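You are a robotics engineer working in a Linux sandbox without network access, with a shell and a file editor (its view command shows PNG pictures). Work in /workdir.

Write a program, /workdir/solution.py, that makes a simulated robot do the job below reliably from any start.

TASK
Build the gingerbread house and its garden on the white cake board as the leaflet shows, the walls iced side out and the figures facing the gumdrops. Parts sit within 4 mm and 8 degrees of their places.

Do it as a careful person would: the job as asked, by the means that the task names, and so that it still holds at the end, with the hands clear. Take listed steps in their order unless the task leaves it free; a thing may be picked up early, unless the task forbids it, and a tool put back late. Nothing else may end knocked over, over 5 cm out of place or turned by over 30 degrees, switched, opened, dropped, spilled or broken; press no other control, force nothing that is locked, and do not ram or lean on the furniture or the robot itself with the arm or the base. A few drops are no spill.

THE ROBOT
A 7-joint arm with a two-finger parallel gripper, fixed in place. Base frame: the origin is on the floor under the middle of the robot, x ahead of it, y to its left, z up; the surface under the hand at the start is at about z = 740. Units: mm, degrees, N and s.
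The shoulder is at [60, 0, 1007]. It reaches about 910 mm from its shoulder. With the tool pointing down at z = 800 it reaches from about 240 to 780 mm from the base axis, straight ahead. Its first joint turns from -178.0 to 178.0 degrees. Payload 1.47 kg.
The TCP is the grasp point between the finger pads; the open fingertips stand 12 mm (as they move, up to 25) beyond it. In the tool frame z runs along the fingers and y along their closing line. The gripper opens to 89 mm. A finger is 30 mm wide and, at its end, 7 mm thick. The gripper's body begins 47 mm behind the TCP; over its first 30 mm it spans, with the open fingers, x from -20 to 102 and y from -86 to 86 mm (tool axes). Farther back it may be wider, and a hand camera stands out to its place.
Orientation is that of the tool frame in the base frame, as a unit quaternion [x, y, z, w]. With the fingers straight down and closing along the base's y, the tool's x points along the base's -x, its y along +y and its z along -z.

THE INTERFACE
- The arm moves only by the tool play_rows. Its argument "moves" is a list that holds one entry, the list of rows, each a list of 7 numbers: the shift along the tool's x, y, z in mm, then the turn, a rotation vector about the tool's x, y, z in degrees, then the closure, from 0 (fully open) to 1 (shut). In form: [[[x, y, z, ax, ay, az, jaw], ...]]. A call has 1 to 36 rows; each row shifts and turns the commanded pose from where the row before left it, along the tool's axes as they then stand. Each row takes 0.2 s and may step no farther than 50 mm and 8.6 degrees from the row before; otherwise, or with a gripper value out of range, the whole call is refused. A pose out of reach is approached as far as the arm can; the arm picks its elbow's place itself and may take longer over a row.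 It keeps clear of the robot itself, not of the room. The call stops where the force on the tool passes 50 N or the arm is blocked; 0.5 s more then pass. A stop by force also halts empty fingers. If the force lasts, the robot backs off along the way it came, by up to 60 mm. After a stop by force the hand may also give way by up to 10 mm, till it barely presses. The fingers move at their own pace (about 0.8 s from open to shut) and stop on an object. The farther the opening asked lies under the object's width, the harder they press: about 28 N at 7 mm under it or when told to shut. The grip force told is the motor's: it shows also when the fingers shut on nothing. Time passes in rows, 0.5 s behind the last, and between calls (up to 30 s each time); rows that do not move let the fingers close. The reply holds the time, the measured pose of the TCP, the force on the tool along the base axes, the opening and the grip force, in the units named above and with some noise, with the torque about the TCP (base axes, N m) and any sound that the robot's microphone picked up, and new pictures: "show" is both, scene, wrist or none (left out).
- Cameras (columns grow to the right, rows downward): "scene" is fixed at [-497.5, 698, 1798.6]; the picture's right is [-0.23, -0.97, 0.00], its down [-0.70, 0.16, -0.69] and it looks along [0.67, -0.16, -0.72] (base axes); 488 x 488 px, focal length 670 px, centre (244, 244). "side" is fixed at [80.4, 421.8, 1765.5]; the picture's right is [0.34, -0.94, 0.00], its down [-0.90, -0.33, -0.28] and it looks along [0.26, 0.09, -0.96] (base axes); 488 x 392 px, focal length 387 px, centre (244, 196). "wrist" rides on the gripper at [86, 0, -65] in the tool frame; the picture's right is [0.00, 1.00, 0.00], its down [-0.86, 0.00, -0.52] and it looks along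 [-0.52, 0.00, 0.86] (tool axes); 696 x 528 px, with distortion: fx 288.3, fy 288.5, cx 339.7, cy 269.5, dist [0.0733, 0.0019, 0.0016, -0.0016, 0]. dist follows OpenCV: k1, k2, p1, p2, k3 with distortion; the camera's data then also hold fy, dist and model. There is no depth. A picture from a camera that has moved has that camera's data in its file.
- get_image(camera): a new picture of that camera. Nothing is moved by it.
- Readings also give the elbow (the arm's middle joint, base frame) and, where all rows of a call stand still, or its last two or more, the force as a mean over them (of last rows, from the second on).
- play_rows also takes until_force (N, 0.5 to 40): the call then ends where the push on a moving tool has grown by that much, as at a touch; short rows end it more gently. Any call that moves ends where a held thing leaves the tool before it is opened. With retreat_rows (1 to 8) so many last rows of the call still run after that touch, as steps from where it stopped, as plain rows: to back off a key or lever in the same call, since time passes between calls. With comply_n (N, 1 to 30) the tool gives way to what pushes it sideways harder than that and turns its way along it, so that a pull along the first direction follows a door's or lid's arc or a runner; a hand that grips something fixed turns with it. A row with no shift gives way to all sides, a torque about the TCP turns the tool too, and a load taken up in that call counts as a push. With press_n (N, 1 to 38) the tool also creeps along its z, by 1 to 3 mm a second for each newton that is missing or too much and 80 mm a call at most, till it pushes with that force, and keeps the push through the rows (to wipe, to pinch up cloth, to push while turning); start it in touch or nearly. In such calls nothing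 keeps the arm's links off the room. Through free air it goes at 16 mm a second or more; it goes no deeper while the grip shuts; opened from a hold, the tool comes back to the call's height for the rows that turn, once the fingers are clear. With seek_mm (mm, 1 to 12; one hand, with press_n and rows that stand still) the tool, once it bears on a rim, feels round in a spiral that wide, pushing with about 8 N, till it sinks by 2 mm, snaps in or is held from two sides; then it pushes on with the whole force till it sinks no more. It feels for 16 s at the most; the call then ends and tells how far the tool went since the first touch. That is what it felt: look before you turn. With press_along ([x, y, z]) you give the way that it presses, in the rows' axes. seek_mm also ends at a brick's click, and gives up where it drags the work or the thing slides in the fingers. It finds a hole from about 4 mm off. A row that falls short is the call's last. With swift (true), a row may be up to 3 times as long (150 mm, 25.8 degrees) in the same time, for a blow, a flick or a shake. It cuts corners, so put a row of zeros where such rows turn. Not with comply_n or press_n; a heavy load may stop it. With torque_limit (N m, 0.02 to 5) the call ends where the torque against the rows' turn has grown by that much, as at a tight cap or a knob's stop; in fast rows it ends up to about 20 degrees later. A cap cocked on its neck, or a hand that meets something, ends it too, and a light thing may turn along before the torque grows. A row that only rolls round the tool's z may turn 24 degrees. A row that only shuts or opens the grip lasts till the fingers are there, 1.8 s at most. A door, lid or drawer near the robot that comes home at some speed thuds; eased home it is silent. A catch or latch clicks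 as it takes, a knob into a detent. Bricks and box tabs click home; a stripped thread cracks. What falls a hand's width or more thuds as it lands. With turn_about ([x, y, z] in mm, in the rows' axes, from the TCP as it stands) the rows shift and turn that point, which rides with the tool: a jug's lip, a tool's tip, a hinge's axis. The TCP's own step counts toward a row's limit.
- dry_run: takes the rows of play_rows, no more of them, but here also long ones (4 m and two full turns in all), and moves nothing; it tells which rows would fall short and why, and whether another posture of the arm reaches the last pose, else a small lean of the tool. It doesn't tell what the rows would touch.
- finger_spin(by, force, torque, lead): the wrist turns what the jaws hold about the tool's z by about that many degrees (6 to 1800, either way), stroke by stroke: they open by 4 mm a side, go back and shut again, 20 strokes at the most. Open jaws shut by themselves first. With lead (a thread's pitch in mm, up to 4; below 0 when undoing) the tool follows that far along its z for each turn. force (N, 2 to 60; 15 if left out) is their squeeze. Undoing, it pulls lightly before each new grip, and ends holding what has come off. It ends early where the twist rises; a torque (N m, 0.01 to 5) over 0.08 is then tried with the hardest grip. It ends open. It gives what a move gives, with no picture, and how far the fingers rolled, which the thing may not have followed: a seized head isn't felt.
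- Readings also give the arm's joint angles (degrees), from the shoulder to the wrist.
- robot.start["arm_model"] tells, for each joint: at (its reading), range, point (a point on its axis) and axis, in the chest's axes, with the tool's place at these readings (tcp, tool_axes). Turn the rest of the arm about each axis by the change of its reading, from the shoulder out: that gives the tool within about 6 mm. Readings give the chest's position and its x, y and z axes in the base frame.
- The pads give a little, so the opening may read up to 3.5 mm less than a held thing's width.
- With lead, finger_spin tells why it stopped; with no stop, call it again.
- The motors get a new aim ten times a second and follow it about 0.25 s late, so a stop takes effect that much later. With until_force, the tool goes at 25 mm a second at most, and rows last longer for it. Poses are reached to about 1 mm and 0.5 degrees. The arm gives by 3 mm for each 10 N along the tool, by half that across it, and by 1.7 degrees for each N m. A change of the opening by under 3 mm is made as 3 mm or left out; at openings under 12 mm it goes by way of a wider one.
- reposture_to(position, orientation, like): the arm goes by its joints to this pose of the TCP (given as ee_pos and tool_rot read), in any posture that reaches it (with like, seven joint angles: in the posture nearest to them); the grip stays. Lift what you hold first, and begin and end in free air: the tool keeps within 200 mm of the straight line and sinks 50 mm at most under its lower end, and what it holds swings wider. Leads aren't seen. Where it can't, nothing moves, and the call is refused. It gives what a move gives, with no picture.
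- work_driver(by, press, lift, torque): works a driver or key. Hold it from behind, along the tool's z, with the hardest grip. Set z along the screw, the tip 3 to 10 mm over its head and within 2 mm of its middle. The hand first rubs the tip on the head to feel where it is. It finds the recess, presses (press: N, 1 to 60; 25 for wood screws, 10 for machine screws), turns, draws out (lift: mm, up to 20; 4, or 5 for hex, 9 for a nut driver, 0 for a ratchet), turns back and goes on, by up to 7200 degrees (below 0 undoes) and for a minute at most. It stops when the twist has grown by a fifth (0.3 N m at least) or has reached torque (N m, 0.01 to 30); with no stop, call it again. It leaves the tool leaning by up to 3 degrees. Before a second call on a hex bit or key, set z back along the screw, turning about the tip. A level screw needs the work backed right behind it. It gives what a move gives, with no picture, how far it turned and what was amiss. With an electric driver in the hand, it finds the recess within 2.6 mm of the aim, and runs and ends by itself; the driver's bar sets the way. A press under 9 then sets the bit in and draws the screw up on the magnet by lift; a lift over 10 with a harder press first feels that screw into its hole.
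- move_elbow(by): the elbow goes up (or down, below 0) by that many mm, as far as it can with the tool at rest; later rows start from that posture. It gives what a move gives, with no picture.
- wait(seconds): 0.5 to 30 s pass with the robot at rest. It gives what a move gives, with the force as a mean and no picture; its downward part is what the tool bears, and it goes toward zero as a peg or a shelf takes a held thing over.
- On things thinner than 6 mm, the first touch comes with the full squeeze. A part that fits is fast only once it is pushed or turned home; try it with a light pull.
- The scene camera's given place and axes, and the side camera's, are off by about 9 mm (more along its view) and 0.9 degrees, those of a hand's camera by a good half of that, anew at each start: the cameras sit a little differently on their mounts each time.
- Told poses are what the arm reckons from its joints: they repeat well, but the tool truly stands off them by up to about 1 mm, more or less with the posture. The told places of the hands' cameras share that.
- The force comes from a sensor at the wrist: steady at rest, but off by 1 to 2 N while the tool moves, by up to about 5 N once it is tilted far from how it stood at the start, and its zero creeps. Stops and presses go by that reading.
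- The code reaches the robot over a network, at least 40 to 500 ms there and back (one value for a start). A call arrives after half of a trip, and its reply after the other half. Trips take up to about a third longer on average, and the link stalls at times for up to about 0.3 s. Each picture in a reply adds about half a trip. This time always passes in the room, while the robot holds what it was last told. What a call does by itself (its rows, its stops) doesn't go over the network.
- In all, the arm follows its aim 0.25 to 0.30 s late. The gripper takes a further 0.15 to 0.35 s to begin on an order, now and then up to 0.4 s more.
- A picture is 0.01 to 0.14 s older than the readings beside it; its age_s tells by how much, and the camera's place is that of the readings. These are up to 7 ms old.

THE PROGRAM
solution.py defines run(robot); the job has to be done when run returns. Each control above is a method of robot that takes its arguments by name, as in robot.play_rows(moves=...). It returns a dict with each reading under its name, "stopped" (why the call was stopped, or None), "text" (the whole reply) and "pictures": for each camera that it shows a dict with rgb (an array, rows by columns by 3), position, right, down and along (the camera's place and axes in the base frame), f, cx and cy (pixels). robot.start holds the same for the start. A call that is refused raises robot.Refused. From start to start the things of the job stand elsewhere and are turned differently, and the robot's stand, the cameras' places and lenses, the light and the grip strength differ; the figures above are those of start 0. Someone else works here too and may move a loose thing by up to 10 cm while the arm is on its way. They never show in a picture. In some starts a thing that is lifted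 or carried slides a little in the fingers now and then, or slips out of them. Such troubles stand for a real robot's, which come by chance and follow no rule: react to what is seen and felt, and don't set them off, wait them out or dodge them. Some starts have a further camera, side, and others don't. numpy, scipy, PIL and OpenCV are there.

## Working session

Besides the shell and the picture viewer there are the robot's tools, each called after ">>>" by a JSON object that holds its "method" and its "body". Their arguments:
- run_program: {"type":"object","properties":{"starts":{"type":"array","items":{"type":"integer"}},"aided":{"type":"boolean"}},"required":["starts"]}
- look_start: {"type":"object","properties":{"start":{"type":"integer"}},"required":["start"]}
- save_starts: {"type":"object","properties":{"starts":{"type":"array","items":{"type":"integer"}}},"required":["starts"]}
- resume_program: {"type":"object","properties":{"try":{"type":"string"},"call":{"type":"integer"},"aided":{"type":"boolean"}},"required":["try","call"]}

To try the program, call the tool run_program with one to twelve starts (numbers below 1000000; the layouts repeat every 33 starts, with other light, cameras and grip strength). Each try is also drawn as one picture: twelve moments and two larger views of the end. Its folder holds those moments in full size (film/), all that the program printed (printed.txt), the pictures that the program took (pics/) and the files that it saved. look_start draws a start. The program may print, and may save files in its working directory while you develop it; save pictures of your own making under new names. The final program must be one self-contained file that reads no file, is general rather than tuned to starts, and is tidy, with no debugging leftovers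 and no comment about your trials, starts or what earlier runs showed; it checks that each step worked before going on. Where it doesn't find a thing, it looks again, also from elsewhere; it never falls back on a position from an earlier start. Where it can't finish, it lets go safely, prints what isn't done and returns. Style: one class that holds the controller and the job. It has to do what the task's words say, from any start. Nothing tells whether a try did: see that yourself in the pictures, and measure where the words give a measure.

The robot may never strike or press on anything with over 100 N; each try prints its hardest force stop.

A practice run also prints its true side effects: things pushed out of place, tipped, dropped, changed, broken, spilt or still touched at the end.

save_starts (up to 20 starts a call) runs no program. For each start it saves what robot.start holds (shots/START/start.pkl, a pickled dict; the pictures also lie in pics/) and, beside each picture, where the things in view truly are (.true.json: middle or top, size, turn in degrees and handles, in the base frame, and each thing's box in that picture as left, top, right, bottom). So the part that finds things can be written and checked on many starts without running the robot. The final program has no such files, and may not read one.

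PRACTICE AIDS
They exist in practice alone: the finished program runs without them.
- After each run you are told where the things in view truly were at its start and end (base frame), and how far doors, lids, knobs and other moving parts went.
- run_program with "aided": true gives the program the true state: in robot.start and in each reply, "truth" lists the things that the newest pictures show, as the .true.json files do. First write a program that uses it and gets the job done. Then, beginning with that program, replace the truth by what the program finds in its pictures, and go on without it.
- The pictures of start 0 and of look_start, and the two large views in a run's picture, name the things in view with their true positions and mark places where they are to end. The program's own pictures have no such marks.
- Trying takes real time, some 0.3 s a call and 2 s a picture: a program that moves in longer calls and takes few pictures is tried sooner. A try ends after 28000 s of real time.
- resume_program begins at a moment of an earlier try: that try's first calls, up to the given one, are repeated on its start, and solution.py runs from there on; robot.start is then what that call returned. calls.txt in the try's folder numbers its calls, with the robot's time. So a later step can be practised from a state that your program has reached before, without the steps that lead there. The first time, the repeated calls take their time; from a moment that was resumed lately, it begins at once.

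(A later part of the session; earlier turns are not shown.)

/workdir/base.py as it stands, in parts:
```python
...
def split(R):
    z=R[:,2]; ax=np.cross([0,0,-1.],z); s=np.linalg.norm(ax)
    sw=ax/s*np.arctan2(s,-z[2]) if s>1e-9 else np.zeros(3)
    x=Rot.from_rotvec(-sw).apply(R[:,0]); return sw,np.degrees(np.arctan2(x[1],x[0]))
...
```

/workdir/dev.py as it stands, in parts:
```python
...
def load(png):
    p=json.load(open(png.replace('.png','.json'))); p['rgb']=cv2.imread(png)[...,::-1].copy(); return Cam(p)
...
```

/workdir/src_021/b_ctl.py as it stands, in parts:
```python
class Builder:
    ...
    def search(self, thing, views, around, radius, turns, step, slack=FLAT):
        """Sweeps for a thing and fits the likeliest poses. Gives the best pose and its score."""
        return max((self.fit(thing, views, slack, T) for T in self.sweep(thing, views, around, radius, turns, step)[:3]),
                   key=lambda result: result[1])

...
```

>>> {"method": "run_program", "body": {"starts": [34,35,36,38,39,40,41,42,43,44,45,46]}}

```text
start 34: the program ran to its end; ended at 1042 s after 433 calls; force stops 0; side effects: gh green is still touched; picture: runs/023_start34/film.png
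truly, at the start (base frame, mm): slotted cake board middle [460.0, -70.0, 748.0], turned -90.0 degrees; back gable middle [545.0, 262.0, 804.0], turned -90.0 degrees; door gable middle [475.0, 262.0, 804.0], turned -90.0 degrees; gingerbread wall middle [405.0, 284.0, 779.0], turned -90.0 degrees; gingerbread wall middle [405.0, 156.0, 779.0], turned -90.0 degrees; gingerbread tree middle [545.0, 128.0, 786.0], turned -90.0 degrees; gingerbread tree middle [475.0, 128.0, 786.0], turned -90.0 degrees; gingerbread man middle [340.0, 170.0, 779.0], turned -90.0 degrees; gingerbread snowman middle [340.0, 270.0, 780.0], turned -90.0 degrees; roof slab middle [530.0, -346.0, 767.0], turned -94.0 degrees; roof slab middle [440.0, -340.0, 767.0], turned -94.0 degrees; long candy stick middle [367.0, -336.0, 768.0], turned -4.0 degrees; short candy stick middle [535.0, -482.0, 775.0], turned 86.0 degrees; short candy stick middle [487.0, -479.0, 775.0], turned 86.0 degrees; short candy stick middle [439.0, -476.0, 775.0], turned 86.0 degrees; short candy stick middle [391.0, -473.0, 775.0], turned 86.0 degrees
truly, at the end (base frame, mm): slotted cake board middle [460.0, -70.0, 748.0], turned -90.0 degrees; back gable middle [550.0, -70.0, 804.0], turned 90.0 degrees; door gable middle [450.0, -70.0, 804.0], turned -90.0 degrees; gingerbread wall middle [500.0, -121.0, 779.0], turned 0.0 degrees; gingerbread wall middle [501.0, -19.0, 779.0], turned 180.0 degrees; gingerbread tree middle [486.0, -172.0, 786.0], turned -90.0 degrees; gingerbread tree middle [485.0, 33.0, 786.0], turned -90.0 degrees; gingerbread man middle [410.0, 22.0, 779.0], turned -90.0 degrees; gingerbread snowman middle [410.0, -161.0, 780.0], turned -90.0 degrees; roof slab middle [501.0, -110.0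, 844.0], turned 0.0 degrees; roof slab middle [499.0, -30.0, 844.0], turned -180.0 degrees; long candy stick middle [500.0, -70.0, 869.0], turned 90.0 degrees; short candy stick middle [408.0, -106.0, 776.0], turned 59.0 degrees; short candy stick middle [408.0, -33.0, 776.0], turned 120.0 degrees; short candy stick middle [548.0, -179.0, 776.0], turned 135.0 degrees; short candy stick middle [549.0, 40.0, 776.0], turned 119.0 degrees
Not done: green gumdrop, orange gumdrop, purple gumdrop. Last trouble: there is no clear way.
cpu 40 calls 420 shots 130

start 35: the program ran to its end; ended at 1300 s after 536 calls; force stops 0; side effects: none; picture: runs/023_start35/film.png
truly, at the start (base frame, mm): slotted cake board middle [484.0, 79.0, 748.0], turned -90.0 degrees; back gable middle [595.0, 412.0, 804.0], turned -90.0 degrees; door gable middle [525.0, 412.0, 804.0], turned -90.0 degrees; gingerbread wall middle [455.0, 434.0, 779.0], turned -90.0 degrees; gingerbread wall middle [455.0, 306.0, 779.0], turned -90.0 degrees; gingerbread tree middle [595.0, 278.0, 786.0], turned -90.0 degrees; gingerbread tree middle [525.0, 278.0, 786.0], turned -90.0 degrees; gingerbread man middle [390.0, 320.0, 779.0], turned -90.0 degrees; gingerbread snowman middle [390.0, 420.0, 780.0], turned -90.0 degrees; roof slab middle [618.0, -205.0, 767.0], turned -94.0 degrees; roof slab middle [529.0, -199.0, 767.0], turned -94.0 degrees; long candy stick middle [456.0, -194.0, 768.0], turned -4.0 degrees; short candy stick middle [622.0, -341.0, 775.0], turned 86.0 degrees; short candy stick middle [574.0, -337.0, 775.0], turned 86.0 degrees; short candy stick middle [526.0, -334.0, 775.0], turned 86.0 degrees; short candy stick middle [478.0, -331.0, 775.0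], turned 86.0 degrees
truly, at the end (base frame, mm): slotted cake board middle [484.0, 79.0, 748.0], turned -90.0 degrees; back gable middle [574.0, 79.0, 804.0], turned 90.0 degrees; door gable middle [474.0, 79.0, 804.0], turned -90.0 degrees; gingerbread wall middle [525.0, 28.0, 779.0], turned 0.0 degrees; gingerbread wall middle [524.0, 131.0, 779.0], turned -180.0 degrees; gingerbread tree middle [510.0, -23.0, 786.0], turned -90.0 degrees; gingerbread tree middle [509.0, 166.0, 787.0], turned -89.0 degrees; gingerbread man middle [433.0, 170.0, 779.0], turned -90.0 degrees; gingerbread snowman middle [435.0, -13.0, 780.0], turned -90.0 degrees; roof slab middle [525.0, 39.0, 844.0], turned 1.0 degrees; roof slab middle [524.0, 119.0, 844.0], turned -179.0 degrees; long candy stick middle [524.0, 79.0, 869.0], turned 91.0 degrees; short candy stick middle [433.0, 42.0, 776.0], turned 30.0 degrees; short candy stick middle [432.0, 115.0, 776.0], turned 60.0 degrees; short candy stick middle [573.0, -30.0, 776.0], turned 135.0 degrees; short candy stick middle [572.0, 190.0, 776.0], turned 45.0 degrees
Not done: left tree. Last trouble: none.
cpu 57 calls 532 shots 177

start 36: the program ran to its end; ended at 988 s after 421 calls; force stops 0; side effects: none; picture: runs/023_start36/film.png
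truly, at the start (base frame, mm): slotted cake board middle [364.0, 451.0, 748.0], turned -40.0 degrees; back gable middle [200.0, 783.0, 804.0], turned -45.0 degrees; door gable middle [151.0, 733.0, 804.0], turned -45.0 degrees; gingerbread wall middle [86.0, 699.0, 779.0], turned -45.0 degrees; gingerbread wall middle [176.0, 609.0, 779.0], turned -45.0 degrees; gingerbread tree middle [295.0, 688.0, 786.0], turned -45.0 degrees; gingerbread tree middle [245.0, 639.0, 786.0], turned -45.0 degrees; gingerbread man middle [120.0, 573.0, 779.0], turned -45.0 degrees; gingerbread snowman middle [50.0, 643.0, 780.0], turned -45.0 degrees; roof slab middle [630.0, 373.0, 767.0], turned -40.0 degrees; roof slab middle [572.0, 304.0, 767.0], turned -40.0 degrees; long candy stick middle [526.0, 248.0, 768.0], turned 50.0 degrees; short candy stick middle [742.0, 297.0, 775.0], turned 140.0 degrees; short candy stick middle [711.0, 260.0, 775.0], turned 140.0 degrees; short candy stick middle [680.0, 223.0, 775.0], turned 140.0 degrees; short candy stick middle [650.0, 186.0, 775.0], turned 140.0 degrees
truly, at the end (base frame, mm): slotted cake board middle [364.0, 451.0, 748.0], turned -40.0 degrees; back gable middle [422.0, 520.0, 804.0], turned 140.0 degrees; door gable middle [357.0, 443.0, 804.0], turned -41.0 degrees; gingerbread wall middle [429.0, 448.0, 779.0], turned 50.0 degrees; gingerbread wall middle [351.0, 515.0, 779.0], turned -131.0 degrees; gingerbread tree middle [459.0, 404.0, 786.0], turned -40.0 degrees; gingerbread tree middle [302.0, 537.0, 786.0], turned -41.0 degrees; gingerbread man middle [262.0, 472.0, 779.0], turned -40.0 degrees; gingerbread snowman middle [401.0, 353.0, 780.0], turned -41.0 degrees; roof slab middle [359.0, 507.0,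 844.0], turned -130.0 degrees; roof slab middle [420.0, 455.0, 844.0], turned 50.0 degrees; long candy stick middle [390.0, 482.0, 869.0], turned -40.0 degrees; short candy stick middle [357.0, 388.0, 776.0], turned 172.0 degrees; short candy stick middle [303.0, 435.0, 776.0], turned 154.0 degrees; short candy stick middle [504.0, 446.0, 776.0], turned 109.0 degrees; short candy stick middle [337.0, 589.0, 776.0], turned -160.0 degrees
The house and its garden are built.
cpu 43 calls 421 shots 133

start 38: the program ran to its end; ended at 1030 s after 463 calls; force stops 0; side effects: none; picture: runs/023_start38/film.png
truly, at the start (base frame, mm): slotted cake board middle [375.0, 346.0, 748.0], turned -45.0 degrees; back gable middle [200.0, 641.0, 804.0], turned -45.0 degrees; door gable middle [151.0, 592.0, 804.0], turned -45.0 degrees; gingerbread wall middle [86.0, 558.0, 779.0], turned -45.0 degrees; gingerbread wall middle [176.0, 467.0, 779.0], turned -45.0 degrees; gingerbread tree middle [295.0, 547.0, 786.0], turned -45.0 degrees; gingerbread tree middle [245.0, 497.0, 786.0], turned -45.0 degrees; gingerbread man middle [120.0, 431.0, 779.0], turned -45.0 degrees; gingerbread snowman middle [50.0, 502.0, 780.0], turned -45.0 degrees; roof slab middle [617.0, 249.0, 767.0], turned -47.0 degrees; roof slab middle [551.0, 188.0, 767.0], turned -47.0 degrees; long candy stick middle [497.0, 138.0, 768.0], turned 43.0 degrees; short candy stick middle [718.0, 158.0, 775.0], turned 133.0 degrees; short candy stick middle [683.0, 126.0, 775.0], turned 133.0 degrees; short candy stick middle [648.0, 93.0, 775.0], turned 133.0 degrees; short candy stick middle [613.0, 61.0, 775.0], turned 133.0 degrees
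truly, at the end (base frame, mm): slotted cake board middle [375.0, 346.0, 748.0], turned -45.0 degrees; back gable middle [439.0, 410.0, 804.0], turned 135.0 degrees; door gable middle [368.0, 339.0, 804.0], turned -45.0 degrees; gingerbread wall middle [440.0, 339.0, 779.0], turned 45.0 degrees; gingerbread wall middle [367.0, 412.0, 779.0], turned -135.0 degrees; gingerbread tree middle [465.0, 292.0, 786.0], turned -45.0 degrees; gingerbread tree middle [320.0, 437.0, 786.0], turned -45.0 degrees; gingerbread man middle [274.0, 375.0, 779.0], turned -45.0 degrees; gingerbread snowman middle [404.0, 247.0, 780.0], turned -45.0 degrees; roof slab middle [375.0, 403.0, 844.0], turned -135.0 degrees; roof slab middle [432.0, 347.0, 844.0], turned 45.0 degrees; long candy stick middle [403.0, 375.0, 869.0], turned -45.0 degrees; short candy stick middle [363.0, 284.0, 776.0], turned 90.0 degrees; short candy stick middle [312.0, 335.0, 776.0], turned 122.0 degrees; short candy stick middle [515.0, 331.0, 776.0], turned 105.0 degrees; short candy stick middle [359.0, 487.0, 776.0], turned -180.0 degrees
The house and its garden are built.
cpu 48 calls 459 shots 145

start 39: the program ran to its end; ended at 193 s after 69 calls; force stops 0; side effects: gh front broken; picture: runs/023_start39/film.png
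truly, at the start (base frame, mm): slotted cake board middle [460.0, 30.0, 748.0], turned -90.0 degrees; back gable middle [545.0, 362.0, 804.0], turned -90.0 degrees; door gable middle [475.0, 362.0, 804.0], turned -90.0 degrees; gingerbread wall middle [405.0, 384.0, 779.0], turned -90.0 degrees; gingerbread wall middle [405.0, 256.0, 779.0], turned -90.0 degrees; gingerbread tree middle [545.0, 228.0, 786.0], turned -90.0 degrees; gingerbread tree middle [475.0, 228.0, 786.0], turned -90.0 degrees; gingerbread man middle [340.0, 270.0, 779.0], turned -90.0 degrees; gingerbread snowman middle [340.0, 370.0, 780.0], turned -90.0 degrees; roof slab middle [532.0, -220.0, 767.0], turned -90.0 degrees; roof slab middle [442.0, -220.0, 767.0], turned -90.0 degrees; long candy stick middle [369.0, -220.0, 768.0], turned 0.0 degrees; short candy stick middle [545.0, -355.0, 775.0], turned 90.0 degrees; short candy stick middle [497.0, -355.0, 775.0], turned 90.0 degrees; short candy stick middle [449.0, -355.0, 775.0], turned 90.0 degrees; short candy stick middle [401.0, -355.0, 775.0], turned 90.0 degrees
truly, at the end (base frame, mm): slotted cake board middle [460.0, 30.0, 748.0], turned -90.0 degrees; back gable middle [545.0, 362.0, 804.0], turned -90.0 degrees; door gable middle [-8852.0, 4847.0, -59942.0], turned -90.0 degrees; gingerbread wall middle [405.0, 384.0, 779.0], turned -90.0 degrees; gingerbread wall middle [405.0, 256.0, 779.0], turned -90.0 degrees; gingerbread tree middle [545.0, 228.0, 786.0], turned -90.0 degrees; gingerbread tree middle [475.0, 228.0, 786.0], turned -90.0 degrees; gingerbread man middle [340.0, 270.0, 779.0], turned -90.0 degrees; gingerbread snowman middle [340.0, 370.0, 780.0], turned -90.0 degrees; roof slab middle [532.0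, -220.0, 767.0], turned -90.0 degrees; roof slab middle [442.0, -220.0, 767.0], turned -90.0 degrees; long candy stick middle [369.0, -220.0, 768.0], turned 0.0 degrees; short candy stick middle [545.0, -355.0, 775.0], turned 90.0 degrees; short candy stick middle [497.0, -355.0, 775.0], turned 90.0 degrees; short candy stick middle [449.0, -355.0, 775.0], turned 90.0 degrees; short candy stick middle [401.0, -355.0, 775.0], turned 90.0 degrees
Not done: door gable, back gable, left wall, right wall, right roof slab, left roof slab, ridge stick, back left post, back right post, front left post, front right post, left tree, right tree, man, snowman, red gumdrop, yellow gumdrop, green gumdrop, orange gumdrop, purple gumdrop. Last trouble: none.
cpu 18 calls 65 shots 41

start 40: the program ran to its end; ended at 1188 s after 509 calls; force stops 0; side effects: none; picture: runs/023_start40/film.png
truly, at the start (base frame, mm): slotted cake board middle [348.0, 445.0, 748.0], turned -48.0 degrees; back gable middle [200.0, 783.0, 804.0], turned -45.0 degrees; door gable middle [151.0, 733.0, 804.0], turned -45.0 degrees; gingerbread wall middle [86.0, 699.0, 779.0], turned -45.0 degrees; gingerbread wall middle [176.0, 609.0, 779.0], turned -45.0 degrees; gingerbread tree middle [295.0, 688.0, 786.0], turned -45.0 degrees; gingerbread tree middle [245.0, 639.0, 786.0], turned -45.0 degrees; gingerbread man middle [120.0, 573.0, 779.0], turned -45.0 degrees; gingerbread snowman middle [50.0, 643.0, 780.0], turned -45.0 degrees; roof slab middle [638.0, 351.0, 767.0], turned -51.0 degrees; roof slab middle [569.0, 294.0, 767.0], turned -51.0 degrees; long candy stick middle [512.0, 248.0, 768.0], turned 39.0 degrees; short candy stick middle [734.0, 255.0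, 775.0], turned 129.0 degrees; short candy stick middle [697.0, 225.0, 775.0], turned 129.0 degrees; short candy stick middle [660.0, 194.0, 775.0], turned 129.0 degrees; short candy stick middle [622.0, 164.0, 775.0], turned 129.0 degrees
truly, at the end (base frame, mm): slotted cake board middle [348.0, 445.0, 748.0], turned -48.0 degrees; back gable middle [414.0, 505.0, 804.0], turned 132.0 degrees; door gable middle [340.0, 438.0, 804.0], turned -48.0 degrees; gingerbread wall middle [412.0, 433.0, 779.0], turned 42.0 degrees; gingerbread wall middle [343.0, 510.0, 779.0], turned -138.0 degrees; gingerbread tree middle [436.0, 386.0, 786.0], turned -48.0 degrees; gingerbread tree middle [298.0, 538.0, 786.0], turned -48.0 degrees; gingerbread man middle [250.0, 479.0, 779.0], turned -48.0 degrees; gingerbread snowman middle [372.0, 343.0, 780.0], turned -48.0 degrees; roof slab middle [350.0, 501.0, 844.0], turned -138.0 degrees; roof slab middle [404.0, 442.0, 844.0], turned 42.0 degrees; long candy stick middle [377.0, 472.0, 869.0], turned 132.0 degrees; short candy stick middle [334.0, 382.0, 776.0], turned 133.0 degrees; short candy stick middle [286.0, 436.0, 776.0], turned -138.0 degrees; short candy stick middle [487.0, 422.0, 776.0], turned 87.0 degrees; short candy stick middle [340.0, 585.0, 776.0], turned 72.0 degrees
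The house and its garden are built.
cpu 46 calls 509 shots 145

start 41: the program ran to its end; ended at 1032 s after 471 calls; force stops 0; side effects: none; picture: runs/023_start41/film.png
truly, at the start (base frame, mm): slotted cake board middle [339.0, 453.0, 748.0], turned -45.0 degrees; back gable middle [165.0, 747.0, 804.0], turned -45.0 degrees; door gable middle [115.0, 698.0, 804.0], turned -45.0 degrees; gingerbread wall middle [50.0, 664.0, 779.0], turned -45.0 degrees; gingerbread wall middle [141.0, 573.0, 779.0], turned -45.0 degrees; gingerbread tree middle [260.0, 653.0, 786.0], turned -45.0 degrees; gingerbread tree middle [210.0, 603.0, 786.0], turned -45.0 degrees; gingerbread man middle [85.0, 537.0, 779.0], turned -45.0 degrees; gingerbread snowman middle [14.0, 608.0, 780.0], turned -45.0 degrees; roof slab middle [578.0, 328.0, 767.0], turned -44.0 degrees; roof slab middle [515.0, 264.0, 767.0], turned -44.0 degrees; long candy stick middle [464.0, 211.0, 768.0], turned 46.0 degrees; short candy stick middle [684.0, 243.0, 775.0], turned 136.0 degrees; short candy stick middle [650.0, 209.0, 775.0], turned 136.0 degrees; short candy stick middle [617.0, 175.0, 775.0], turned 136.0 degrees; short candy stick middle [583.0, 140.0, 775.0], turned 136.0 degrees
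truly, at the end (base frame, mm): slotted cake board middle [339.0, 453.0, 748.0], turned -45.0 degrees; back gable middle [404.0, 516.0, 804.0], turned 135.0 degrees; door gable middle [333.0, 445.0, 804.0], turned -45.0 degrees; gingerbread wall middle [404.0, 444.0, 779.0], turned 45.0 degrees; gingerbread wall middle [332.0, 518.0, 779.0], turned -135.0 degrees; gingerbread tree middle [430.0, 398.0, 786.0], turned -45.0 degrees; gingerbread tree middle [285.0, 543.0, 786.0], turned -45.0 degrees; gingerbread man middle [240.0, 482.0, 779.0], turned -45.0 degrees; gingerbread snowman middle [369.0, 352.0, 780.0], turned -45.0 degrees; roof slab middle [340.0, 509.0, 844.0], turned -135.0 degrees; roof slab middle [397.0, 452.0, 844.0], turned 45.0 degrees; long candy stick middle [369.0, 481.0, 869.0], turned -45.0 degrees; short candy stick middle [328.0, 391.0, 776.0], turned 75.0 degrees; short candy stick middle [277.0, 441.0, 776.0], turned 120.0 degrees; short candy stick middle [479.0, 437.0, 776.0], turned -180.0 degrees; short candy stick middle [324.0, 592.0, 776.0], turned 105.0 degrees
The house and its garden are built.
cpu 50 calls 471 shots 161

start 42: the program ran to its end; ended at 721 s after 267 calls; force stops 0; side effects: gh tree1 broken; picture: runs/023_start42/film.png
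truly, at the start (base frame, mm): slotted cake board middle [375.0, 417.0, 748.0], turned -45.0 degrees; back gable middle [200.0, 712.0, 804.0], turned -45.0 degrees; door gable middle [151.0, 663.0, 804.0], turned -45.0 degrees; gingerbread wall middle [86.0, 629.0, 779.0], turned -45.0 degrees; gingerbread wall middle [176.0, 538.0, 779.0], turned -45.0 degrees; gingerbread tree middle [295.0, 617.0, 786.0], turned -45.0 degrees; gingerbread tree middle [245.0, 568.0, 786.0], turned -45.0 degrees; gingerbread man middle [120.0, 502.0, 779.0], turned -45.0 degrees; gingerbread snowman middle [50.0, 573.0, 780.0], turned -45.0 degrees; roof slab middle [598.0, 368.0, 765.0], turned 134.0 degrees; roof slab middle [539.0, 228.0, 767.0], turned -45.0 degrees; long candy stick middle [487.0, 176.0, 768.0], turned 45.0 degrees; short candy stick middle [707.0, 205.0, 775.0], turned 135.0 degrees; short candy stick middle [673.0, 171.0, 775.0], turned 135.0 degrees; short candy stick middle [639.0, 137.0, 775.0], turned 135.0 degrees; short candy stick middle [605.0, 103.0, 775.0], turned 135.0 degrees
truly, at the end (base frame, mm): slotted cake board middle [375.0, 417.0, 748.0], turned -45.0 degrees; back gable middle [438.0, 481.0, 804.0], turned 135.0 degrees; door gable middle [367.0, 410.0, 804.0], turned -45.0 degrees; gingerbread wall middle [439.0, 409.0, 779.0], turned 45.0 degrees; gingerbread wall middle [367.0, 482.0, 779.0], turned -135.0 degrees; gingerbread tree middle [295.0, 617.0, 786.0], turned -45.0 degrees; gingerbread tree middle [-12446.0, 72.0, -59960.0], turned -45.0 degrees; gingerbread man middle [120.0, 502.0, 779.0], turned -45.0 degrees; gingerbread snowman middle [50.0, 573.0, 780.0], turned -45.0 degrees; roof slab middle [430.0, 417.0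, 844.0], turned 45.0 degrees; roof slab middle [374.0, 474.0, 844.0], turned -135.0 degrees; long candy stick middle [403.0, 446.0, 869.0], turned 135.0 degrees; short candy stick middle [363.0, 355.0, 776.0], turned 90.0 degrees; short candy stick middle [312.0, 406.0, 776.0], turned 148.0 degrees; short candy stick middle [515.0, 402.0, 776.0], turned 165.0 degrees; short candy stick middle [360.0, 557.0, 776.0], turned 90.0 degrees
Not done: left tree, right tree, man, snowman, red gumdrop, yellow gumdrop, green gumdrop, orange gumdrop, purple gumdrop. Last trouble: none.
cpu 51 calls 267 shots 105

start 43: the program ran to its end; ended at 956 s after 422 calls; force stops 0; side effects: none; picture: runs/023_start43/film.png
truly, at the start (base frame, mm): slotted cake board middle [410.0, 453.0, 748.0], turned -45.0 degrees; back gable middle [235.0, 747.0, 804.0], turned -45.0 degrees; door gable middle [186.0, 698.0, 804.0], turned -45.0 degrees; gingerbread wall middle [121.0, 664.0, 779.0], turned -45.0 degrees; gingerbread wall middle [211.0, 573.0, 779.0], turned -45.0 degrees; gingerbread tree middle [330.0, 653.0, 786.0], turned -45.0 degrees; gingerbread tree middle [281.0, 603.0, 786.0], turned -45.0 degrees; gingerbread man middle [156.0, 537.0, 779.0], turned -45.0 degrees; gingerbread snowman middle [85.0, 608.0, 780.0], turned -45.0 degrees; roof slab middle [633.0, 367.0, 767.0], turned -47.0 degrees; roof slab middle [588.0, 273.0, 767.0], turned -43.0 degrees; long candy stick middle [538.0, 220.0, 768.0], turned 47.0 degrees; short candy stick middle [757.0, 255.0, 775.0], turned 137.0 degrees; short candy stick middle [724.0, 220.0, 775.0], turned 137.0 degrees; short candy stick middle [691.0, 185.0, 775.0], turned 137.0 degrees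; short candy stick middle [658.0, 150.0, 775.0], turned 137.0 degrees
truly, at the end (base frame, mm): slotted cake board middle [410.0, 453.0, 748.0], turned -45.0 degrees; back gable middle [474.0, 516.0, 804.0], turned 135.0 degrees; door gable middle [403.0, 445.0, 804.0], turned -45.0 degrees; gingerbread wall middle [475.0, 444.0, 779.0], turned 45.0 degrees; gingerbread wall middle [403.0, 518.0, 779.0], turned -135.0 degrees; gingerbread tree middle [500.0, 397.0, 786.0], turned -45.0 degrees; gingerbread tree middle [355.0, 542.0, 786.0], turned -45.0 degrees; gingerbread man middle [310.0, 482.0, 779.0], turned -45.0 degrees; gingerbread snowman middle [440.0, 353.0, 780.0], turned -45.0 degrees; roof slab middle [410.0, 508.0, 844.0], turned -135.0 degrees; roof slab middle [468.0, 453.0, 844.0], turned 45.0 degrees; long candy stick middle [439.0, 481.0, 869.0], turned -45.0 degrees; short candy stick middle [400.0, 390.0, 776.0], turned 149.0 degrees; short candy stick middle [349.0, 441.0, 776.0], turned 122.0 degrees; short candy stick middle [550.0, 436.0, 776.0], turned 165.0 degrees; short candy stick middle [394.0, 593.0, 776.0], turned 90.0 degrees
The house and its garden are built.
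cpu 49 calls 421 shots 139

start 44: the program ran to its end; ended at 570 s after 228 calls; force stops 0; side effects: none; picture: runs/023_start44/film.png
truly, at the start (base frame, mm): slotted cake board middle [375.0, 417.0, 748.0], turned -45.0 degrees; back gable middle [200.0, 712.0, 804.0], turned -45.0 degrees; door gable middle [151.0, 663.0, 804.0], turned -45.0 degrees; gingerbread wall middle [86.0, 629.0, 779.0], turned -45.0 degrees; gingerbread wall middle [176.0, 538.0, 779.0], turned -45.0 degrees; gingerbread tree middle [295.0, 617.0, 786.0], turned -45.0 degrees; gingerbread tree middle [245.0, 568.0, 786.0], turned -45.0 degrees; gingerbread man middle [120.0, 502.0, 779.0], turned -45.0 degrees; gingerbread snowman middle [50.0, 573.0, 780.0], turned -45.0 degrees; roof slab middle [564.0, 374.0, 767.0], turned -38.0 degrees; roof slab middle [539.0, 228.0, 767.0], turned -45.0 degrees; long candy stick middle [487.0, 176.0, 768.0], turned 45.0 degrees; short candy stick middle [707.0, 205.0, 775.0], turned 135.0 degrees; short candy stick middle [673.0, 171.0, 775.0], turned 135.0 degrees; short candy stick middle [639.0, 137.0, 775.0], turned 135.0 degrees; short candy stick middle [605.0, 103.0, 775.0], turned 135.0 degrees
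truly, at the end (base frame, mm): slotted cake board middle [375.0, 417.0, 748.0], turned -45.0 degrees; back gable middle [439.0, 481.0, 804.0], turned 135.0 degrees; door gable middle [367.0, 410.0, 804.0], turned -45.0 degrees; gingerbread wall middle [440.0, 410.0, 779.0], turned 45.0 degrees; gingerbread wall middle [367.0, 482.0, 779.0], turned -135.0 degrees; gingerbread tree middle [295.0, 617.0, 786.0], turned -45.0 degrees; gingerbread tree middle [245.0, 568.0, 786.0], turned -45.0 degrees; gingerbread man middle [120.0, 502.0, 779.0], turned -45.0 degrees; gingerbread snowman middle [50.0, 573.0, 780.0], turned -45.0 degrees; roof slab middle [375.0, 474.0, 844.0], turned -135.0 degrees; roof slab middle [432.0, 418.0, 844.0], turned 45.0 degrees; long candy stick middle [403.0, 445.0, 869.0], turned -45.0 degrees; short candy stick middle [707.0, 205.0, 775.0], turned 135.0 degrees; short candy stick middle [673.0, 171.0, 775.0], turned 135.0 degrees; short candy stick middle [517.0, 389.0, 762.0], turned 46.0 degrees; short candy stick middle [359.0, 558.0, 776.0], turned 90.0 degrees
Not done: back right post, front left post, front right post, left tree, right tree, man, snowman, red gumdrop, yellow gumdrop, green gumdrop, orange gumdrop, purple gumdrop. Last trouble: the fingers did not get hold of it.
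cpu 48 calls 228 shots 86

start 45: the program ran to its end; ended at 1174 s after 574 calls; force stops 0; side effects: none; picture: runs/023_start45/film.png
truly, at the start (base frame, mm): slotted cake board middle [445.0, 417.0, 748.0], turned -45.0 degrees; back gable middle [271.0, 712.0, 804.0], turned -45.0 degrees; door gable middle [221.0, 663.0, 804.0], turned -45.0 degrees; gingerbread wall middle [156.0, 629.0, 779.0], turned -45.0 degrees; gingerbread wall middle [247.0, 538.0, 779.0], turned -45.0 degrees; gingerbread tree middle [366.0, 617.0, 786.0], turned -45.0 degrees; gingerbread tree middle [316.0, 568.0, 786.0], turned -45.0 degrees; gingerbread man middle [191.0, 502.0, 779.0], turned -45.0 degrees; gingerbread snowman middle [120.0, 573.0, 780.0], turned -45.0 degrees; roof slab middle [685.0, 317.0, 767.0], turned -39.0 degrees; roof slab middle [628.0, 247.0, 767.0], turned -39.0 degrees; long candy stick middle [582.0, 191.0, 768.0], turned 51.0 degrees; short candy stick middle [798.0, 242.0, 775.0], turned 141.0 degrees; short candy stick middle [767.0, 205.0, 775.0], turned 141.0 degrees; short candy stick middle [737.0, 168.0, 775.0], turned 141.0 degrees; short candy stick middle [707.0, 130.0, 775.0], turned 141.0 degrees
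truly, at the end (base frame, mm): slotted cake board middle [445.0, 417.0, 748.0], turned -45.0 degrees; back gable middle [509.0, 481.0, 804.0], turned 135.0 degrees; door gable middle [439.0, 410.0, 804.0], turned -45.0 degrees; gingerbread wall middle [511.0, 409.0, 779.0], turned 45.0 degrees; gingerbread wall middle [438.0, 482.0, 779.0], turned -135.0 degrees; gingerbread tree middle [535.0, 362.0, 786.0], turned -45.0 degrees; gingerbread tree middle [391.0, 508.0, 786.0], turned -45.0 degrees; gingerbread man middle [345.0, 446.0, 779.0], turned -45.0 degrees; gingerbread snowman middle [475.0, 317.0, 780.0], turned -45.0 degrees; roof slab middle [446.0, 474.0, 844.0], turned -135.0 degrees; roof slab middle [503.0, 417.0, 844.0], turned 45.0 degrees; long candy stick middle [474.0, 445.0, 869.0], turned 135.0 degrees; short candy stick middle [435.0, 354.0, 776.0], turned 167.0 degrees; short candy stick middle [383.0, 405.0, 776.0], turned 166.0 degrees; short candy stick middle [586.0, 402.0, 776.0], turned 165.0 degrees; short candy stick middle [430.0, 557.0, 776.0], turned 105.0 degrees
The house and its garden are built.
cpu 47 calls 574 shots 152

start 46: the program ran to its end; ended at 639 s after 249 calls; force stops 0; side effects: gh tree1 broken; picture: runs/023_start46/film.png
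truly, at the start (base frame, mm): slotted cake board middle [375.0, 342.0, 748.0], turned -44.0 degrees; back gable middle [200.0, 641.0, 804.0], turned -45.0 degrees; door gable middle [151.0, 592.0, 804.0], turned -45.0 degrees; gingerbread wall middle [86.0, 558.0, 779.0], turned -45.0 degrees; gingerbread wall middle [176.0, 467.0, 779.0], turned -45.0 degrees; gingerbread tree middle [295.0, 547.0, 786.0], turned -45.0 degrees; gingerbread tree middle [245.0, 497.0, 786.0], turned -45.0 degrees; gingerbread man middle [120.0, 431.0, 779.0], turned -45.0 degrees; gingerbread snowman middle [50.0, 502.0, 780.0], turned -45.0 degrees; roof slab middle [564.0, 291.0, 767.0], turned -46.0 degrees; roof slab middle [542.0, 155.0, 767.0], turned -44.0 degrees; long candy stick middle [491.0, 102.0, 768.0], turned 46.0 degrees; short candy stick middle [711.0, 134.0, 775.0], turned 136.0 degrees; short candy stick middle [677.0, 100.0, 775.0], turned 136.0 degrees; short candy stick middle [644.0, 66.0, 775.0], turned 136.0 degrees; short candy stick middle [610.0, 31.0, 775.0], turned 136.0 degrees
truly, at the end (base frame, mm): slotted cake board middle [375.0, 342.0, 748.0], turned -44.0 degrees; back gable middle [439.0, 406.0, 804.0], turned 136.0 degrees; door gable middle [368.0, 334.0, 804.0], turned -44.0 degrees; gingerbread wall middle [440.0, 334.0, 779.0], turned 46.0 degrees; gingerbread wall middle [366.0, 406.0, 779.0], turned -134.0 degrees; gingerbread tree middle [295.0, 547.0, 786.0], turned -45.0 degrees; gingerbread tree middle [-12445.0, 0.0, -59960.0], turned -46.0 degrees; gingerbread man middle [120.0, 431.0, 779.0], turned -45.0 degrees; gingerbread snowman middle [50.0, 502.0, 780.0], turned -45.0 degrees; roof slab middle [375.0, 398.0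, 844.0], turned -135.0 degrees; roof slab middle [432.0, 343.0, 844.0], turned 45.0 degrees; long candy stick middle [403.0, 370.0, 869.0], turned -45.0 degrees; short candy stick middle [365.0, 279.0, 776.0], turned 91.0 degrees; short candy stick middle [313.0, 329.0, 776.0], turned 121.0 degrees; short candy stick middle [516.0, 328.0, 776.0], turned -179.0 degrees; short candy stick middle [358.0, 482.0, 776.0], turned 106.0 degrees
Not done: left tree, right tree, man, snowman, red gumdrop, yellow gumdrop, green gumdrop, orange gumdrop, purple gumdrop. Last trouble: none.
cpu 49 calls 249 shots 100
```

```bash
cd /workdir; sed -E 's/  +/ /g' runs/023_start39/log.txt | grep -A16 "== door gable 0" | cut -c1-170; for r in 42 46; do echo "--- $r"; sed -E 's/  +/ /g' runs/023_start$r/log.txt | grep -A16 "== left tree 0" | cut -c1-170; done
```

```text
[18 64s] == door gable 0
[18 64s] grasp door gable 1.51 side -0.01 tilt 0.0 span 483.06 room 18.5 [ 0. -0. 106.03] 
[20 76s] OFF [-3.25 0.45 -3.16] [-0.3 0.06 0.38] [15.2, 7.6, 32.5, 117.9, -20.4, 47.0, -119.6]
[20 76s] refresh rack [ 0.31 -0. -0.04] [ 0. -0. -0.] 0.93
[22 85s] OFF [-0.23 -2.46 -2.58] [ 0.16 -0.17 0.19] [34.0, 18.6, 7.9, 103.0, -2.9, 58.3, 133.2]
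[22 85s] measure door gable [474.53 362.37 745.2 ] [-0.12 0.54 -0.42] [ 0.11 -0.09 -0.06] 0.89 (0.9027978036822675, 226)
[23 86s] OFF [ 0.14 -1.54 -2.14] [ 0.06 -0.24 0.13] [34.1, 19.4, 7.8, 104.2, -3.1, 56.3, 133.4]
[24 90s] OFF [-0.63 -1.66 -2.24] [ 0.06 -0.24 0.13] [34.4, 22.8, 7.4, 106.7, -3.7, 50.5, 133.8]
[24 90s] down [-0.67 -1.67 -2.27] None [0.3, 0.1, 0.3]
[30 97s] grip 6.02 7.2 2.3
[31 99s] lifted 2.3 [0.2, 0.1, -0.4]
[31 99s] place door gable board side 0.0 tilt 0.49 room 25.0 lean 0.0 746.15
[32 103s] hold 0.82 [ 0.09 -0.1 0.05] [-0.15 0.01 0.08] loose 0.83 [ 0.46 -0.1 2.51] [-0.16 -0.67 0.06] 1.7
[32 103s] refresh board [-0.04 -0.04 -0.34] [-0.02 0. 0.01] 0.97
[36 111s] peck [0. 0.] [-0.06 0.04] 5.07 free [0.0, 0.2, -0.5]
[37 114s] slid in True [ 1.49 -0.44 3.68] [0.2, -0.5, -0.3]
[38 116s] seated [-0.66 0.11 -0.42] STOP [0.0, -0.1, 0.3]
--- 42
[229 602s] == left tree 0
[229 602s] grasp left tree 1.69 side 0.02 tilt 0.0 span 524.26 room 23.12 [ 0. -0. 73.03] 
[230 606s] refresh rack [-0.01 -0.37 0.16] [-0. 0.01 0.05] 0.97
[231 609s] measure left tree [245.04 567.7 744.63] [-0.25 0.09 -0.92] [-0.17 -0.08 -0.02] 0.74 (0.8533238347960119, 101)
[233 613s] down [0.01 0.04 0.47] None [0.6, 0.2, -0.3]
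[235 616s] grip 6.02 7.1 2.2
[236 618s] lifted 1.8 [0.4, 0.3, -0.6]
[236 618s] place left tree board side 0.0 tilt 0.17 room 8.06 lean 0.0 746.16
[237 620s] hold 0.57 [ 0.01 0.11 -0.01] [-0.05 0.01 0.02] loose 0.69 [1.59 0.1 0.72] [-0.06 0.3 0.02] 1.7
[237 620s] refresh board [-0.17 0.04 0.14] [-0. 0. -0.04] 0.93
[240 627s] peck [0. 0.] [0.35 0.25] 3.72 free [0.7, 0.8, -0.3]
[241 630s] slid in True [-1.94 0.31 3.63] [0.7, 0.5, -0.4]
[242 633s] TEXT ['heard: crash']
[242 633s] seated [-0.38 0.46 -0.77] None [0.6, 0.5, -0.3]
[245 640s] refresh board [ 0.04 0.1 -0.24] [-0.01 -0.01 0.03] 0.95
[245 640s] tight left tree [-0.2 -0.34 -0.33] [-0.44 -0.13 0.78] 0.13 loose 0.32
[245 640s] CHECK left tree [ 2.75 0.87 -6.13] [-8.05 -2.04 7.11] 0.32
--- 46
[211 530s] == left tree 0
[211 530s] grasp left tree 1.71 side -0.9 tilt 0.0 span 456.22 room 23.12 [ 0. -0. 73.03] 
[212 534s] refresh rack [-0.17 0.11 0.08] [ 0. -0.01 0.09] 0.88
[213 536s] measure left tree [245.87 495.94 745.43] [-0.91 0.43 -0.22] [ 0.15 -0.17 -1.05] 0.73 (0.7799238258757365, 84)
[215 540s] down [-0.01 -0.18 -0.14] None [0.3, 0.2, 0.2]
[217 543s] TEXT ['heard: crash']
[217 543s] grip 6.02 7.6 4.5
[218 545s] lifted 4.7 [0.2, 0.3, -0.6]
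[218 545s] place left tree board side 0.0 tilt 0.05 room 7.45 lean 0.0 746.24
[219 547s] hold 0.0 [-0. -0. 0.] [ 0. 0. -0.] loose 0.0 [-0. -0. 0.] [ 0. 0. -0.] 4.1
[219 547s] refresh board [ 0.33 -0.18 0.11] [-0. 0. -0.09] 0.94
[222 553s] peck [0. 0.] [-0.09 0.22] 2.58 free [0.3, 0.1, -0.1]
[223 556s] slid in True [-1.7 0.13 3.98] [0.3, 0.3, -0.1]
[224 558s] seated [-0.07 -0.1 -0.92] None [0.1, 0.3, -0.2]
[227 564s] refresh board [-0.02 0.16 0.48] [-0.02 -0. 0.06] 0.96
[227 564s] tight left tree [-0.04 0.06 -0.02] [ 0.12 -0.11 0.14] 0.08 loose 0.12
[227 564s] CHECK left tree [-0.04 0.06 -0.02] [ 0.12 -0.11 0.14] 0.08
```

```bash
cd /workdir && cat > t29.py <<'E'
"""grip statistics: per kind, (asked, gap, force)"""
import re,sys,glob,collections,numpy as np
acc=collections.defaultdict(list)
for f in sorted(sum((glob.glob(f'runs/{a}*/log.txt') for a in sys.argv[1:]),[])):
    name=None; row=[]
    for l in open(f):
        m=re.search(r'== (.*) \d+$',l)
        if m: name=m[1]; k=0
        m=re.search(r'  grip ([\d.]+) ([\d.]+) ([\d.]+)',l)
        if m and any(w in name for w in ('gable','wall','tree','man')): row.append(f"{'|' if k==0 else ' '}{m[2]}:{m[3]}"); k+=1
    print(f.split('/')[1][4:],''.join(row))
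E
python t29.py 021 022 023
```

```text
start19 |7.2:4.6|7.2:3.4|7.2:2.6|7.2:3.6
start4 |7.0:4.1|7.0:3.5|7.0:2.8|7.0:3.1|7.0:1.5 6.6:2.4|7.0:2.7|7.0:3.6|7.0:3.3
start19 |7.2:3.8|7.2:3.5|7.2:3.3|7.2:3.4|7.2:1.3 6.7:3.3|7.2:3.2|6.7:3.0|7.2:2.9
start33 |7.3:4.5|7.3:4.0|7.3:2.8|7.3:3.1|7.3:3.1|7.3:1.8 7.3:2.8|7.3:2.5|7.3:2.7|7.3:3.4
start51 |7.1:2.2|7.1:2.5|7.1:3.1|7.1:2.8|7.1:2.9|6.8:1.9 6.8:3.4|7.1:3.6|7.1:2.9|7.1:3.2
start57 |7.0:1.9 7.0:2.4|7.0:2.4|7.0:2.8|7.0:2.8|7.0:1.1 6.7:2.2|7.0:2.4|7.0:2.7|7.0:2.6
start34 |7.2:2.6|6.9:2.6|6.9:2.6|7.2:3.1|7.2:1.4 6.9:3.1|7.2:2.9|7.2:2.8|7.2:3.3
start35 |7.3:2.4|7.3:3.2|7.3:3.1|7.3:3.4|7.3:1.7 6.9:2.3|7.3:3.6|7.3:3.3|7.3:3.1|7.3:3.4|7.3:1.9 7.3:2.6|7.3:3.8
start36 |7.1:2.6|7.1:2.6|6.8:2.5|7.1:3.4|6.8:22.2|7.1:1.5 7.1:2.2|7.1:3.1|7.1:3.4
start38 |7.3:0.6 7.3:2.3|7.3:3.0|7.3:2.7|7.3:3.1|7.3:1.7 6.9:3.1|7.3:3.2|7.3:3.0|7.3:2.9
start39 |7.2:2.3
start40 |7.2:1.3 7.2:2.0 6.8:3.1|7.2:2.5|7.2:2.8|7.2:3.5|7.2:1.6 6.8:2.9|7.2:2.9|6.8:3.0|7.2:3.9
start41 |7.3:2.7|7.3:2.3|7.3:2.9|6.8:2.9|7.3:3.1|7.3:2.2|7.3:2.4|7.3:2.8|6.8:3.1
start42 |7.1:0.5 7.1:2.5|7.1:2.6|6.8:2.8|7.1:3.9|7.1:2.2
start43 |7.2:3.0|7.2:3.0|6.7:2.4|7.2:2.8|7.2:0.7 6.7:1.4 6.7:2.4|6.7:2.8|7.2:2.6|7.2:2.3
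start44 |7.1:3.5|7.1:3.4|7.1:2.9|6.8:3.2
start45 |7.1:2.4|7.1:3.0|7.1:2.3|6.7:2.8|7.1:0.2 6.7:2.3|7.1:2.6|7.1:2.6|7.1:2.7
start46 |7.1:2.0 7.1:2.4|7.1:2.6|7.1:2.8|7.1:3.5|7.6:4.5
```

```bash
cd /workdir && cat > t30.py <<'E'
"""raw trail: RUN lo hi"""
import pickle,sys,numpy as np
np.set_printoptions(suppress=True,precision=1,linewidth=200)
d=pickle.load(open(f'runs/{sys.argv[1]}/dump.pkl','rb'))['trail']
for c,t,T,j,f,g,gap,held,hold,truth in d:
    if int(sys.argv[2])<=c<=int(sys.argv[3]): print(c,round(t,1),T[:3,3],f,'grip',g,'gap',gap,held)
E
python t30.py 023_start39 28 44; sed -E 's/  +/ /g' runs/023_start39/log.txt | grep -E "^\[(3[89]|4[0-9]) " | cut -c1-150; echo; python t30.py 023_start42 232 245; echo;  python t30.py 023_start46 213 220; grep -h "heard" runs/02[0-3]*/log.txt | sort | uniq -c | sort -rn | head -20; grep -l "heard" runs/02[0-3]*/log.txt
```

```text
28 94.6 [475.4 362.8 851.9] [0.2, 0.1, 0.3] grip 0.1 gap 20.0 None
29 95.8 [475.1 362.6 851.7] [0.6, 0.0, -0.1] grip 0.1 gap 20.0 None
30 97.2 [475.  362.7 851.7] [0.2, -0.3, 0.1] grip 2.3 gap 7.2 None
31 98.8 [474.5 362.4 866.1] [0.2, 0.1, -0.4] grip 2.3 gap 6.7 door gable
32 103.2 [449.3  30.8 874.9] [0.0, 0.1, -0.7] grip 1.7 gap 6.7 door gable
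33 105.1 [449.7  26.1 869.4] [0.4, 0.0, -0.1] grip 2.7 gap 6.7 door gable
34 106.3 [449.6  26.3 869.2] [0.3, 0.3, -0.3] grip 2.0 gap 6.7 door gable
35 107.5 [448.5  25.6 868.9] [0.2, 0.1, -0.3] grip 2.0 gap 6.7 door gable
36 110.7 [448.5  25.6 861.2] [0.0, 0.2, -0.5] grip 2.1 gap 6.7 door gable
37 113.5 [448.7  29.4 856. ] [0.2, -0.5, -0.3] grip 1.5 gap 7.2 door gable
38 115.7 [449.1  31.7 851.9] [0.0, -0.1, 0.3] grip 21.1 gap 6.1 door gable
39 117.3 [449.4  31.7 851.9] [0.2, -0.4, 0.4] grip 0.0 gap 20.0 None
40 119.5 [449.1  30.3 907. ] [-0.1, -0.1, 0.0] grip 0.0 gap 20.0 None
41 122.5 [405.5  61.7 885.1] [-0.2, 0.8, 0.1] grip 0.1 gap 20.0 None
42 131.2 [405.8  -0.9 885.3] [0.4, -0.2, 0.5] grip 0.1 gap 20.0 None
43 132.2 [405.8  -0.9 885.2] [0.3, 0.1, 0.4] grip 0.1 gap 20.0 None
44 135.0 [416.7 -18.8 881.9] [0.1, 0.1, 0.3] grip 0.0 gap 20.0 None
[38 116s] seated [-0.66 0.11 -0.42] STOP [0.0, -0.1, 0.3]
[41 122s] refresh board [-0.02 0.03 0.23] [-0.02 0. -0. ] 0.97
[41 122s] tight door gable [ 0.53 -0.1 0.05] [-0.5 -0.82 0.06] 0.19 loose 0.18
[41 122s] CHECK door gable [ 0.53 -0.1 0.05] [-0.5 -0.82 0.06] 0.19
[43 132s] refresh board [ 0.03 -0.02 0.08] [-0.02 -0.01 -0.01] 0.97
[43 132s] tight door gable [ 0.39 -0.05 -0.25] [-0.49 0.09 0.08] 0.17 loose 0.21
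[43 132s] CHECK door gable [ 0.39 -0.05 -0.25] [-0.49 0.09 0.08] 0.17
[43 132s] == door gable 1
[43 132s] grasp door gable 1.18 side -180.0 tilt 0.0 span 327.72 room 25.0 [ -0. -0. 106.03] 
[44 135s] refresh board [-0.06 0.13 0.27] [ 0. -0. 0.01] 0.97
[45 138s] measure door gable [448.79 30.24 746.37] [ 0.6 -0.58 -0.02] [ 0.49 0.03 -0.72] 0.17 (0.24240147380514082, 228)
[45 138s] FIND door gable
[47 142s] unwind [54.2, -27.0, -55.8, 120.6, -2.2, 74.9, -88.1]
[47 144s] unwound [-6.2, -13.1, -5.9, 119.8, 18.5, 78.1, -106.7] []
[48 146s] relocate board [-0.04 -0.06 -0.31] 0.95
[48 146s] == door gable 2
[48 146s] grasp door gable 1.06 side -180.0 tilt 0.0 span 327.8 room 25.0 [ -0. -0. 106.03] 
[49 150s] refresh board [0.18 0.09 0.14] [ 0. 0. -0.03] 0.97

232 609.9 [245.  568.2 859.5] [0.3, 0.3, -0.2] grip 0.1 gap 20.1 None
233 613.4 [245.1 567.9 817.2] [0.6, 0.2, -0.3] grip 0.0 gap 20.1 None
234 614.7 [245.  567.8 817.2] [0.6, 0.2, -0.3] grip 0.1 gap 20.1 None
235 616.3 [245.  567.8 817.2] [0.6, 0.3, -0.3] grip 2.2 gap 7.1 None
236 618.0 [244.9 567.6 830.5] [0.4, 0.3, -0.6] grip 1.8 gap 7.1 left tree
237 620.4 [319.1 507.3 840.6] [0.4, 0.3, -0.7] grip 1.7 gap 6.8 left tree
238 622.9 [312.8 514.6 832.2] [0.6, 0.6, -0.2] grip 1.3 gap 6.8 left tree
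239 624.2 [312.7 514.4 831.7] [0.6, 0.9, -0.1] grip 1.6 gap 6.8 left tree
240 626.8 [312.  514.6 826.3] [0.7, 0.8, -0.3] grip 1.7 gap 6.8 left tree
241 630.5 [318.6 509.2 822.5] [0.7, 0.5, -0.4] grip 1.5 gap 6.8 left tree
242 633.0 [319.8 508.2 818.1] [0.6, 0.5, -0.3] grip 7.5 gap 8.5 left tree
243 634.5 [319.7 508.1 818.2] [0.6, 0.5, -0.3] grip 0.1 gap 20.1 None
244 636.7 [319.5 507.2 873.1] [0.6, 0.7, -0.7] grip 0.0 gap 20.1 None
245 639.7 [221.4 514.4 825.3] [0.5, 1.4, 0.1] grip 0.1 gap 20.1 None

213 535.8 [245.9 494.6 873.8] [0.1, 0.1, 0.0] grip 0.2 gap 20.0 None
214 536.8 [245.3 496.1 861.5] [0.4, 0.1, 0.0] grip 0.1 gap 20.0 None
215 540.1 [245.7 496.1 818.6] [0.3, 0.2, 0.2] grip 0.1 gap 20.0 None
216 541.2 [245.8 496.1 818.7] [0.3, 0.2, 0.3] grip 0.0 gap 20.0 None
217 543.4 [245.1 496.2 818.2] [0.2, 0.2, 0.3] grip 4.5 gap 7.6 None
218 544.9 [245.5 495.7 832.5] [0.2, 0.3, -0.6] grip 4.7 gap 7.6 left tree
219 547.0 [318.6 429.8 841.1] [0.2, 0.2, -0.2] grip 4.1 gap 7.6 left tree
220 549.0 [312.1 437.1 834. ] [0.3, 0.1, -0.3] grip 4.1 gap 7.6 left tree
      1 [242 633s] TEXT ['heard: crash']
      1 [217 543s] TEXT ['heard: crash']
runs/023_start42/log.txt
runs/023_start46/log.txt
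```

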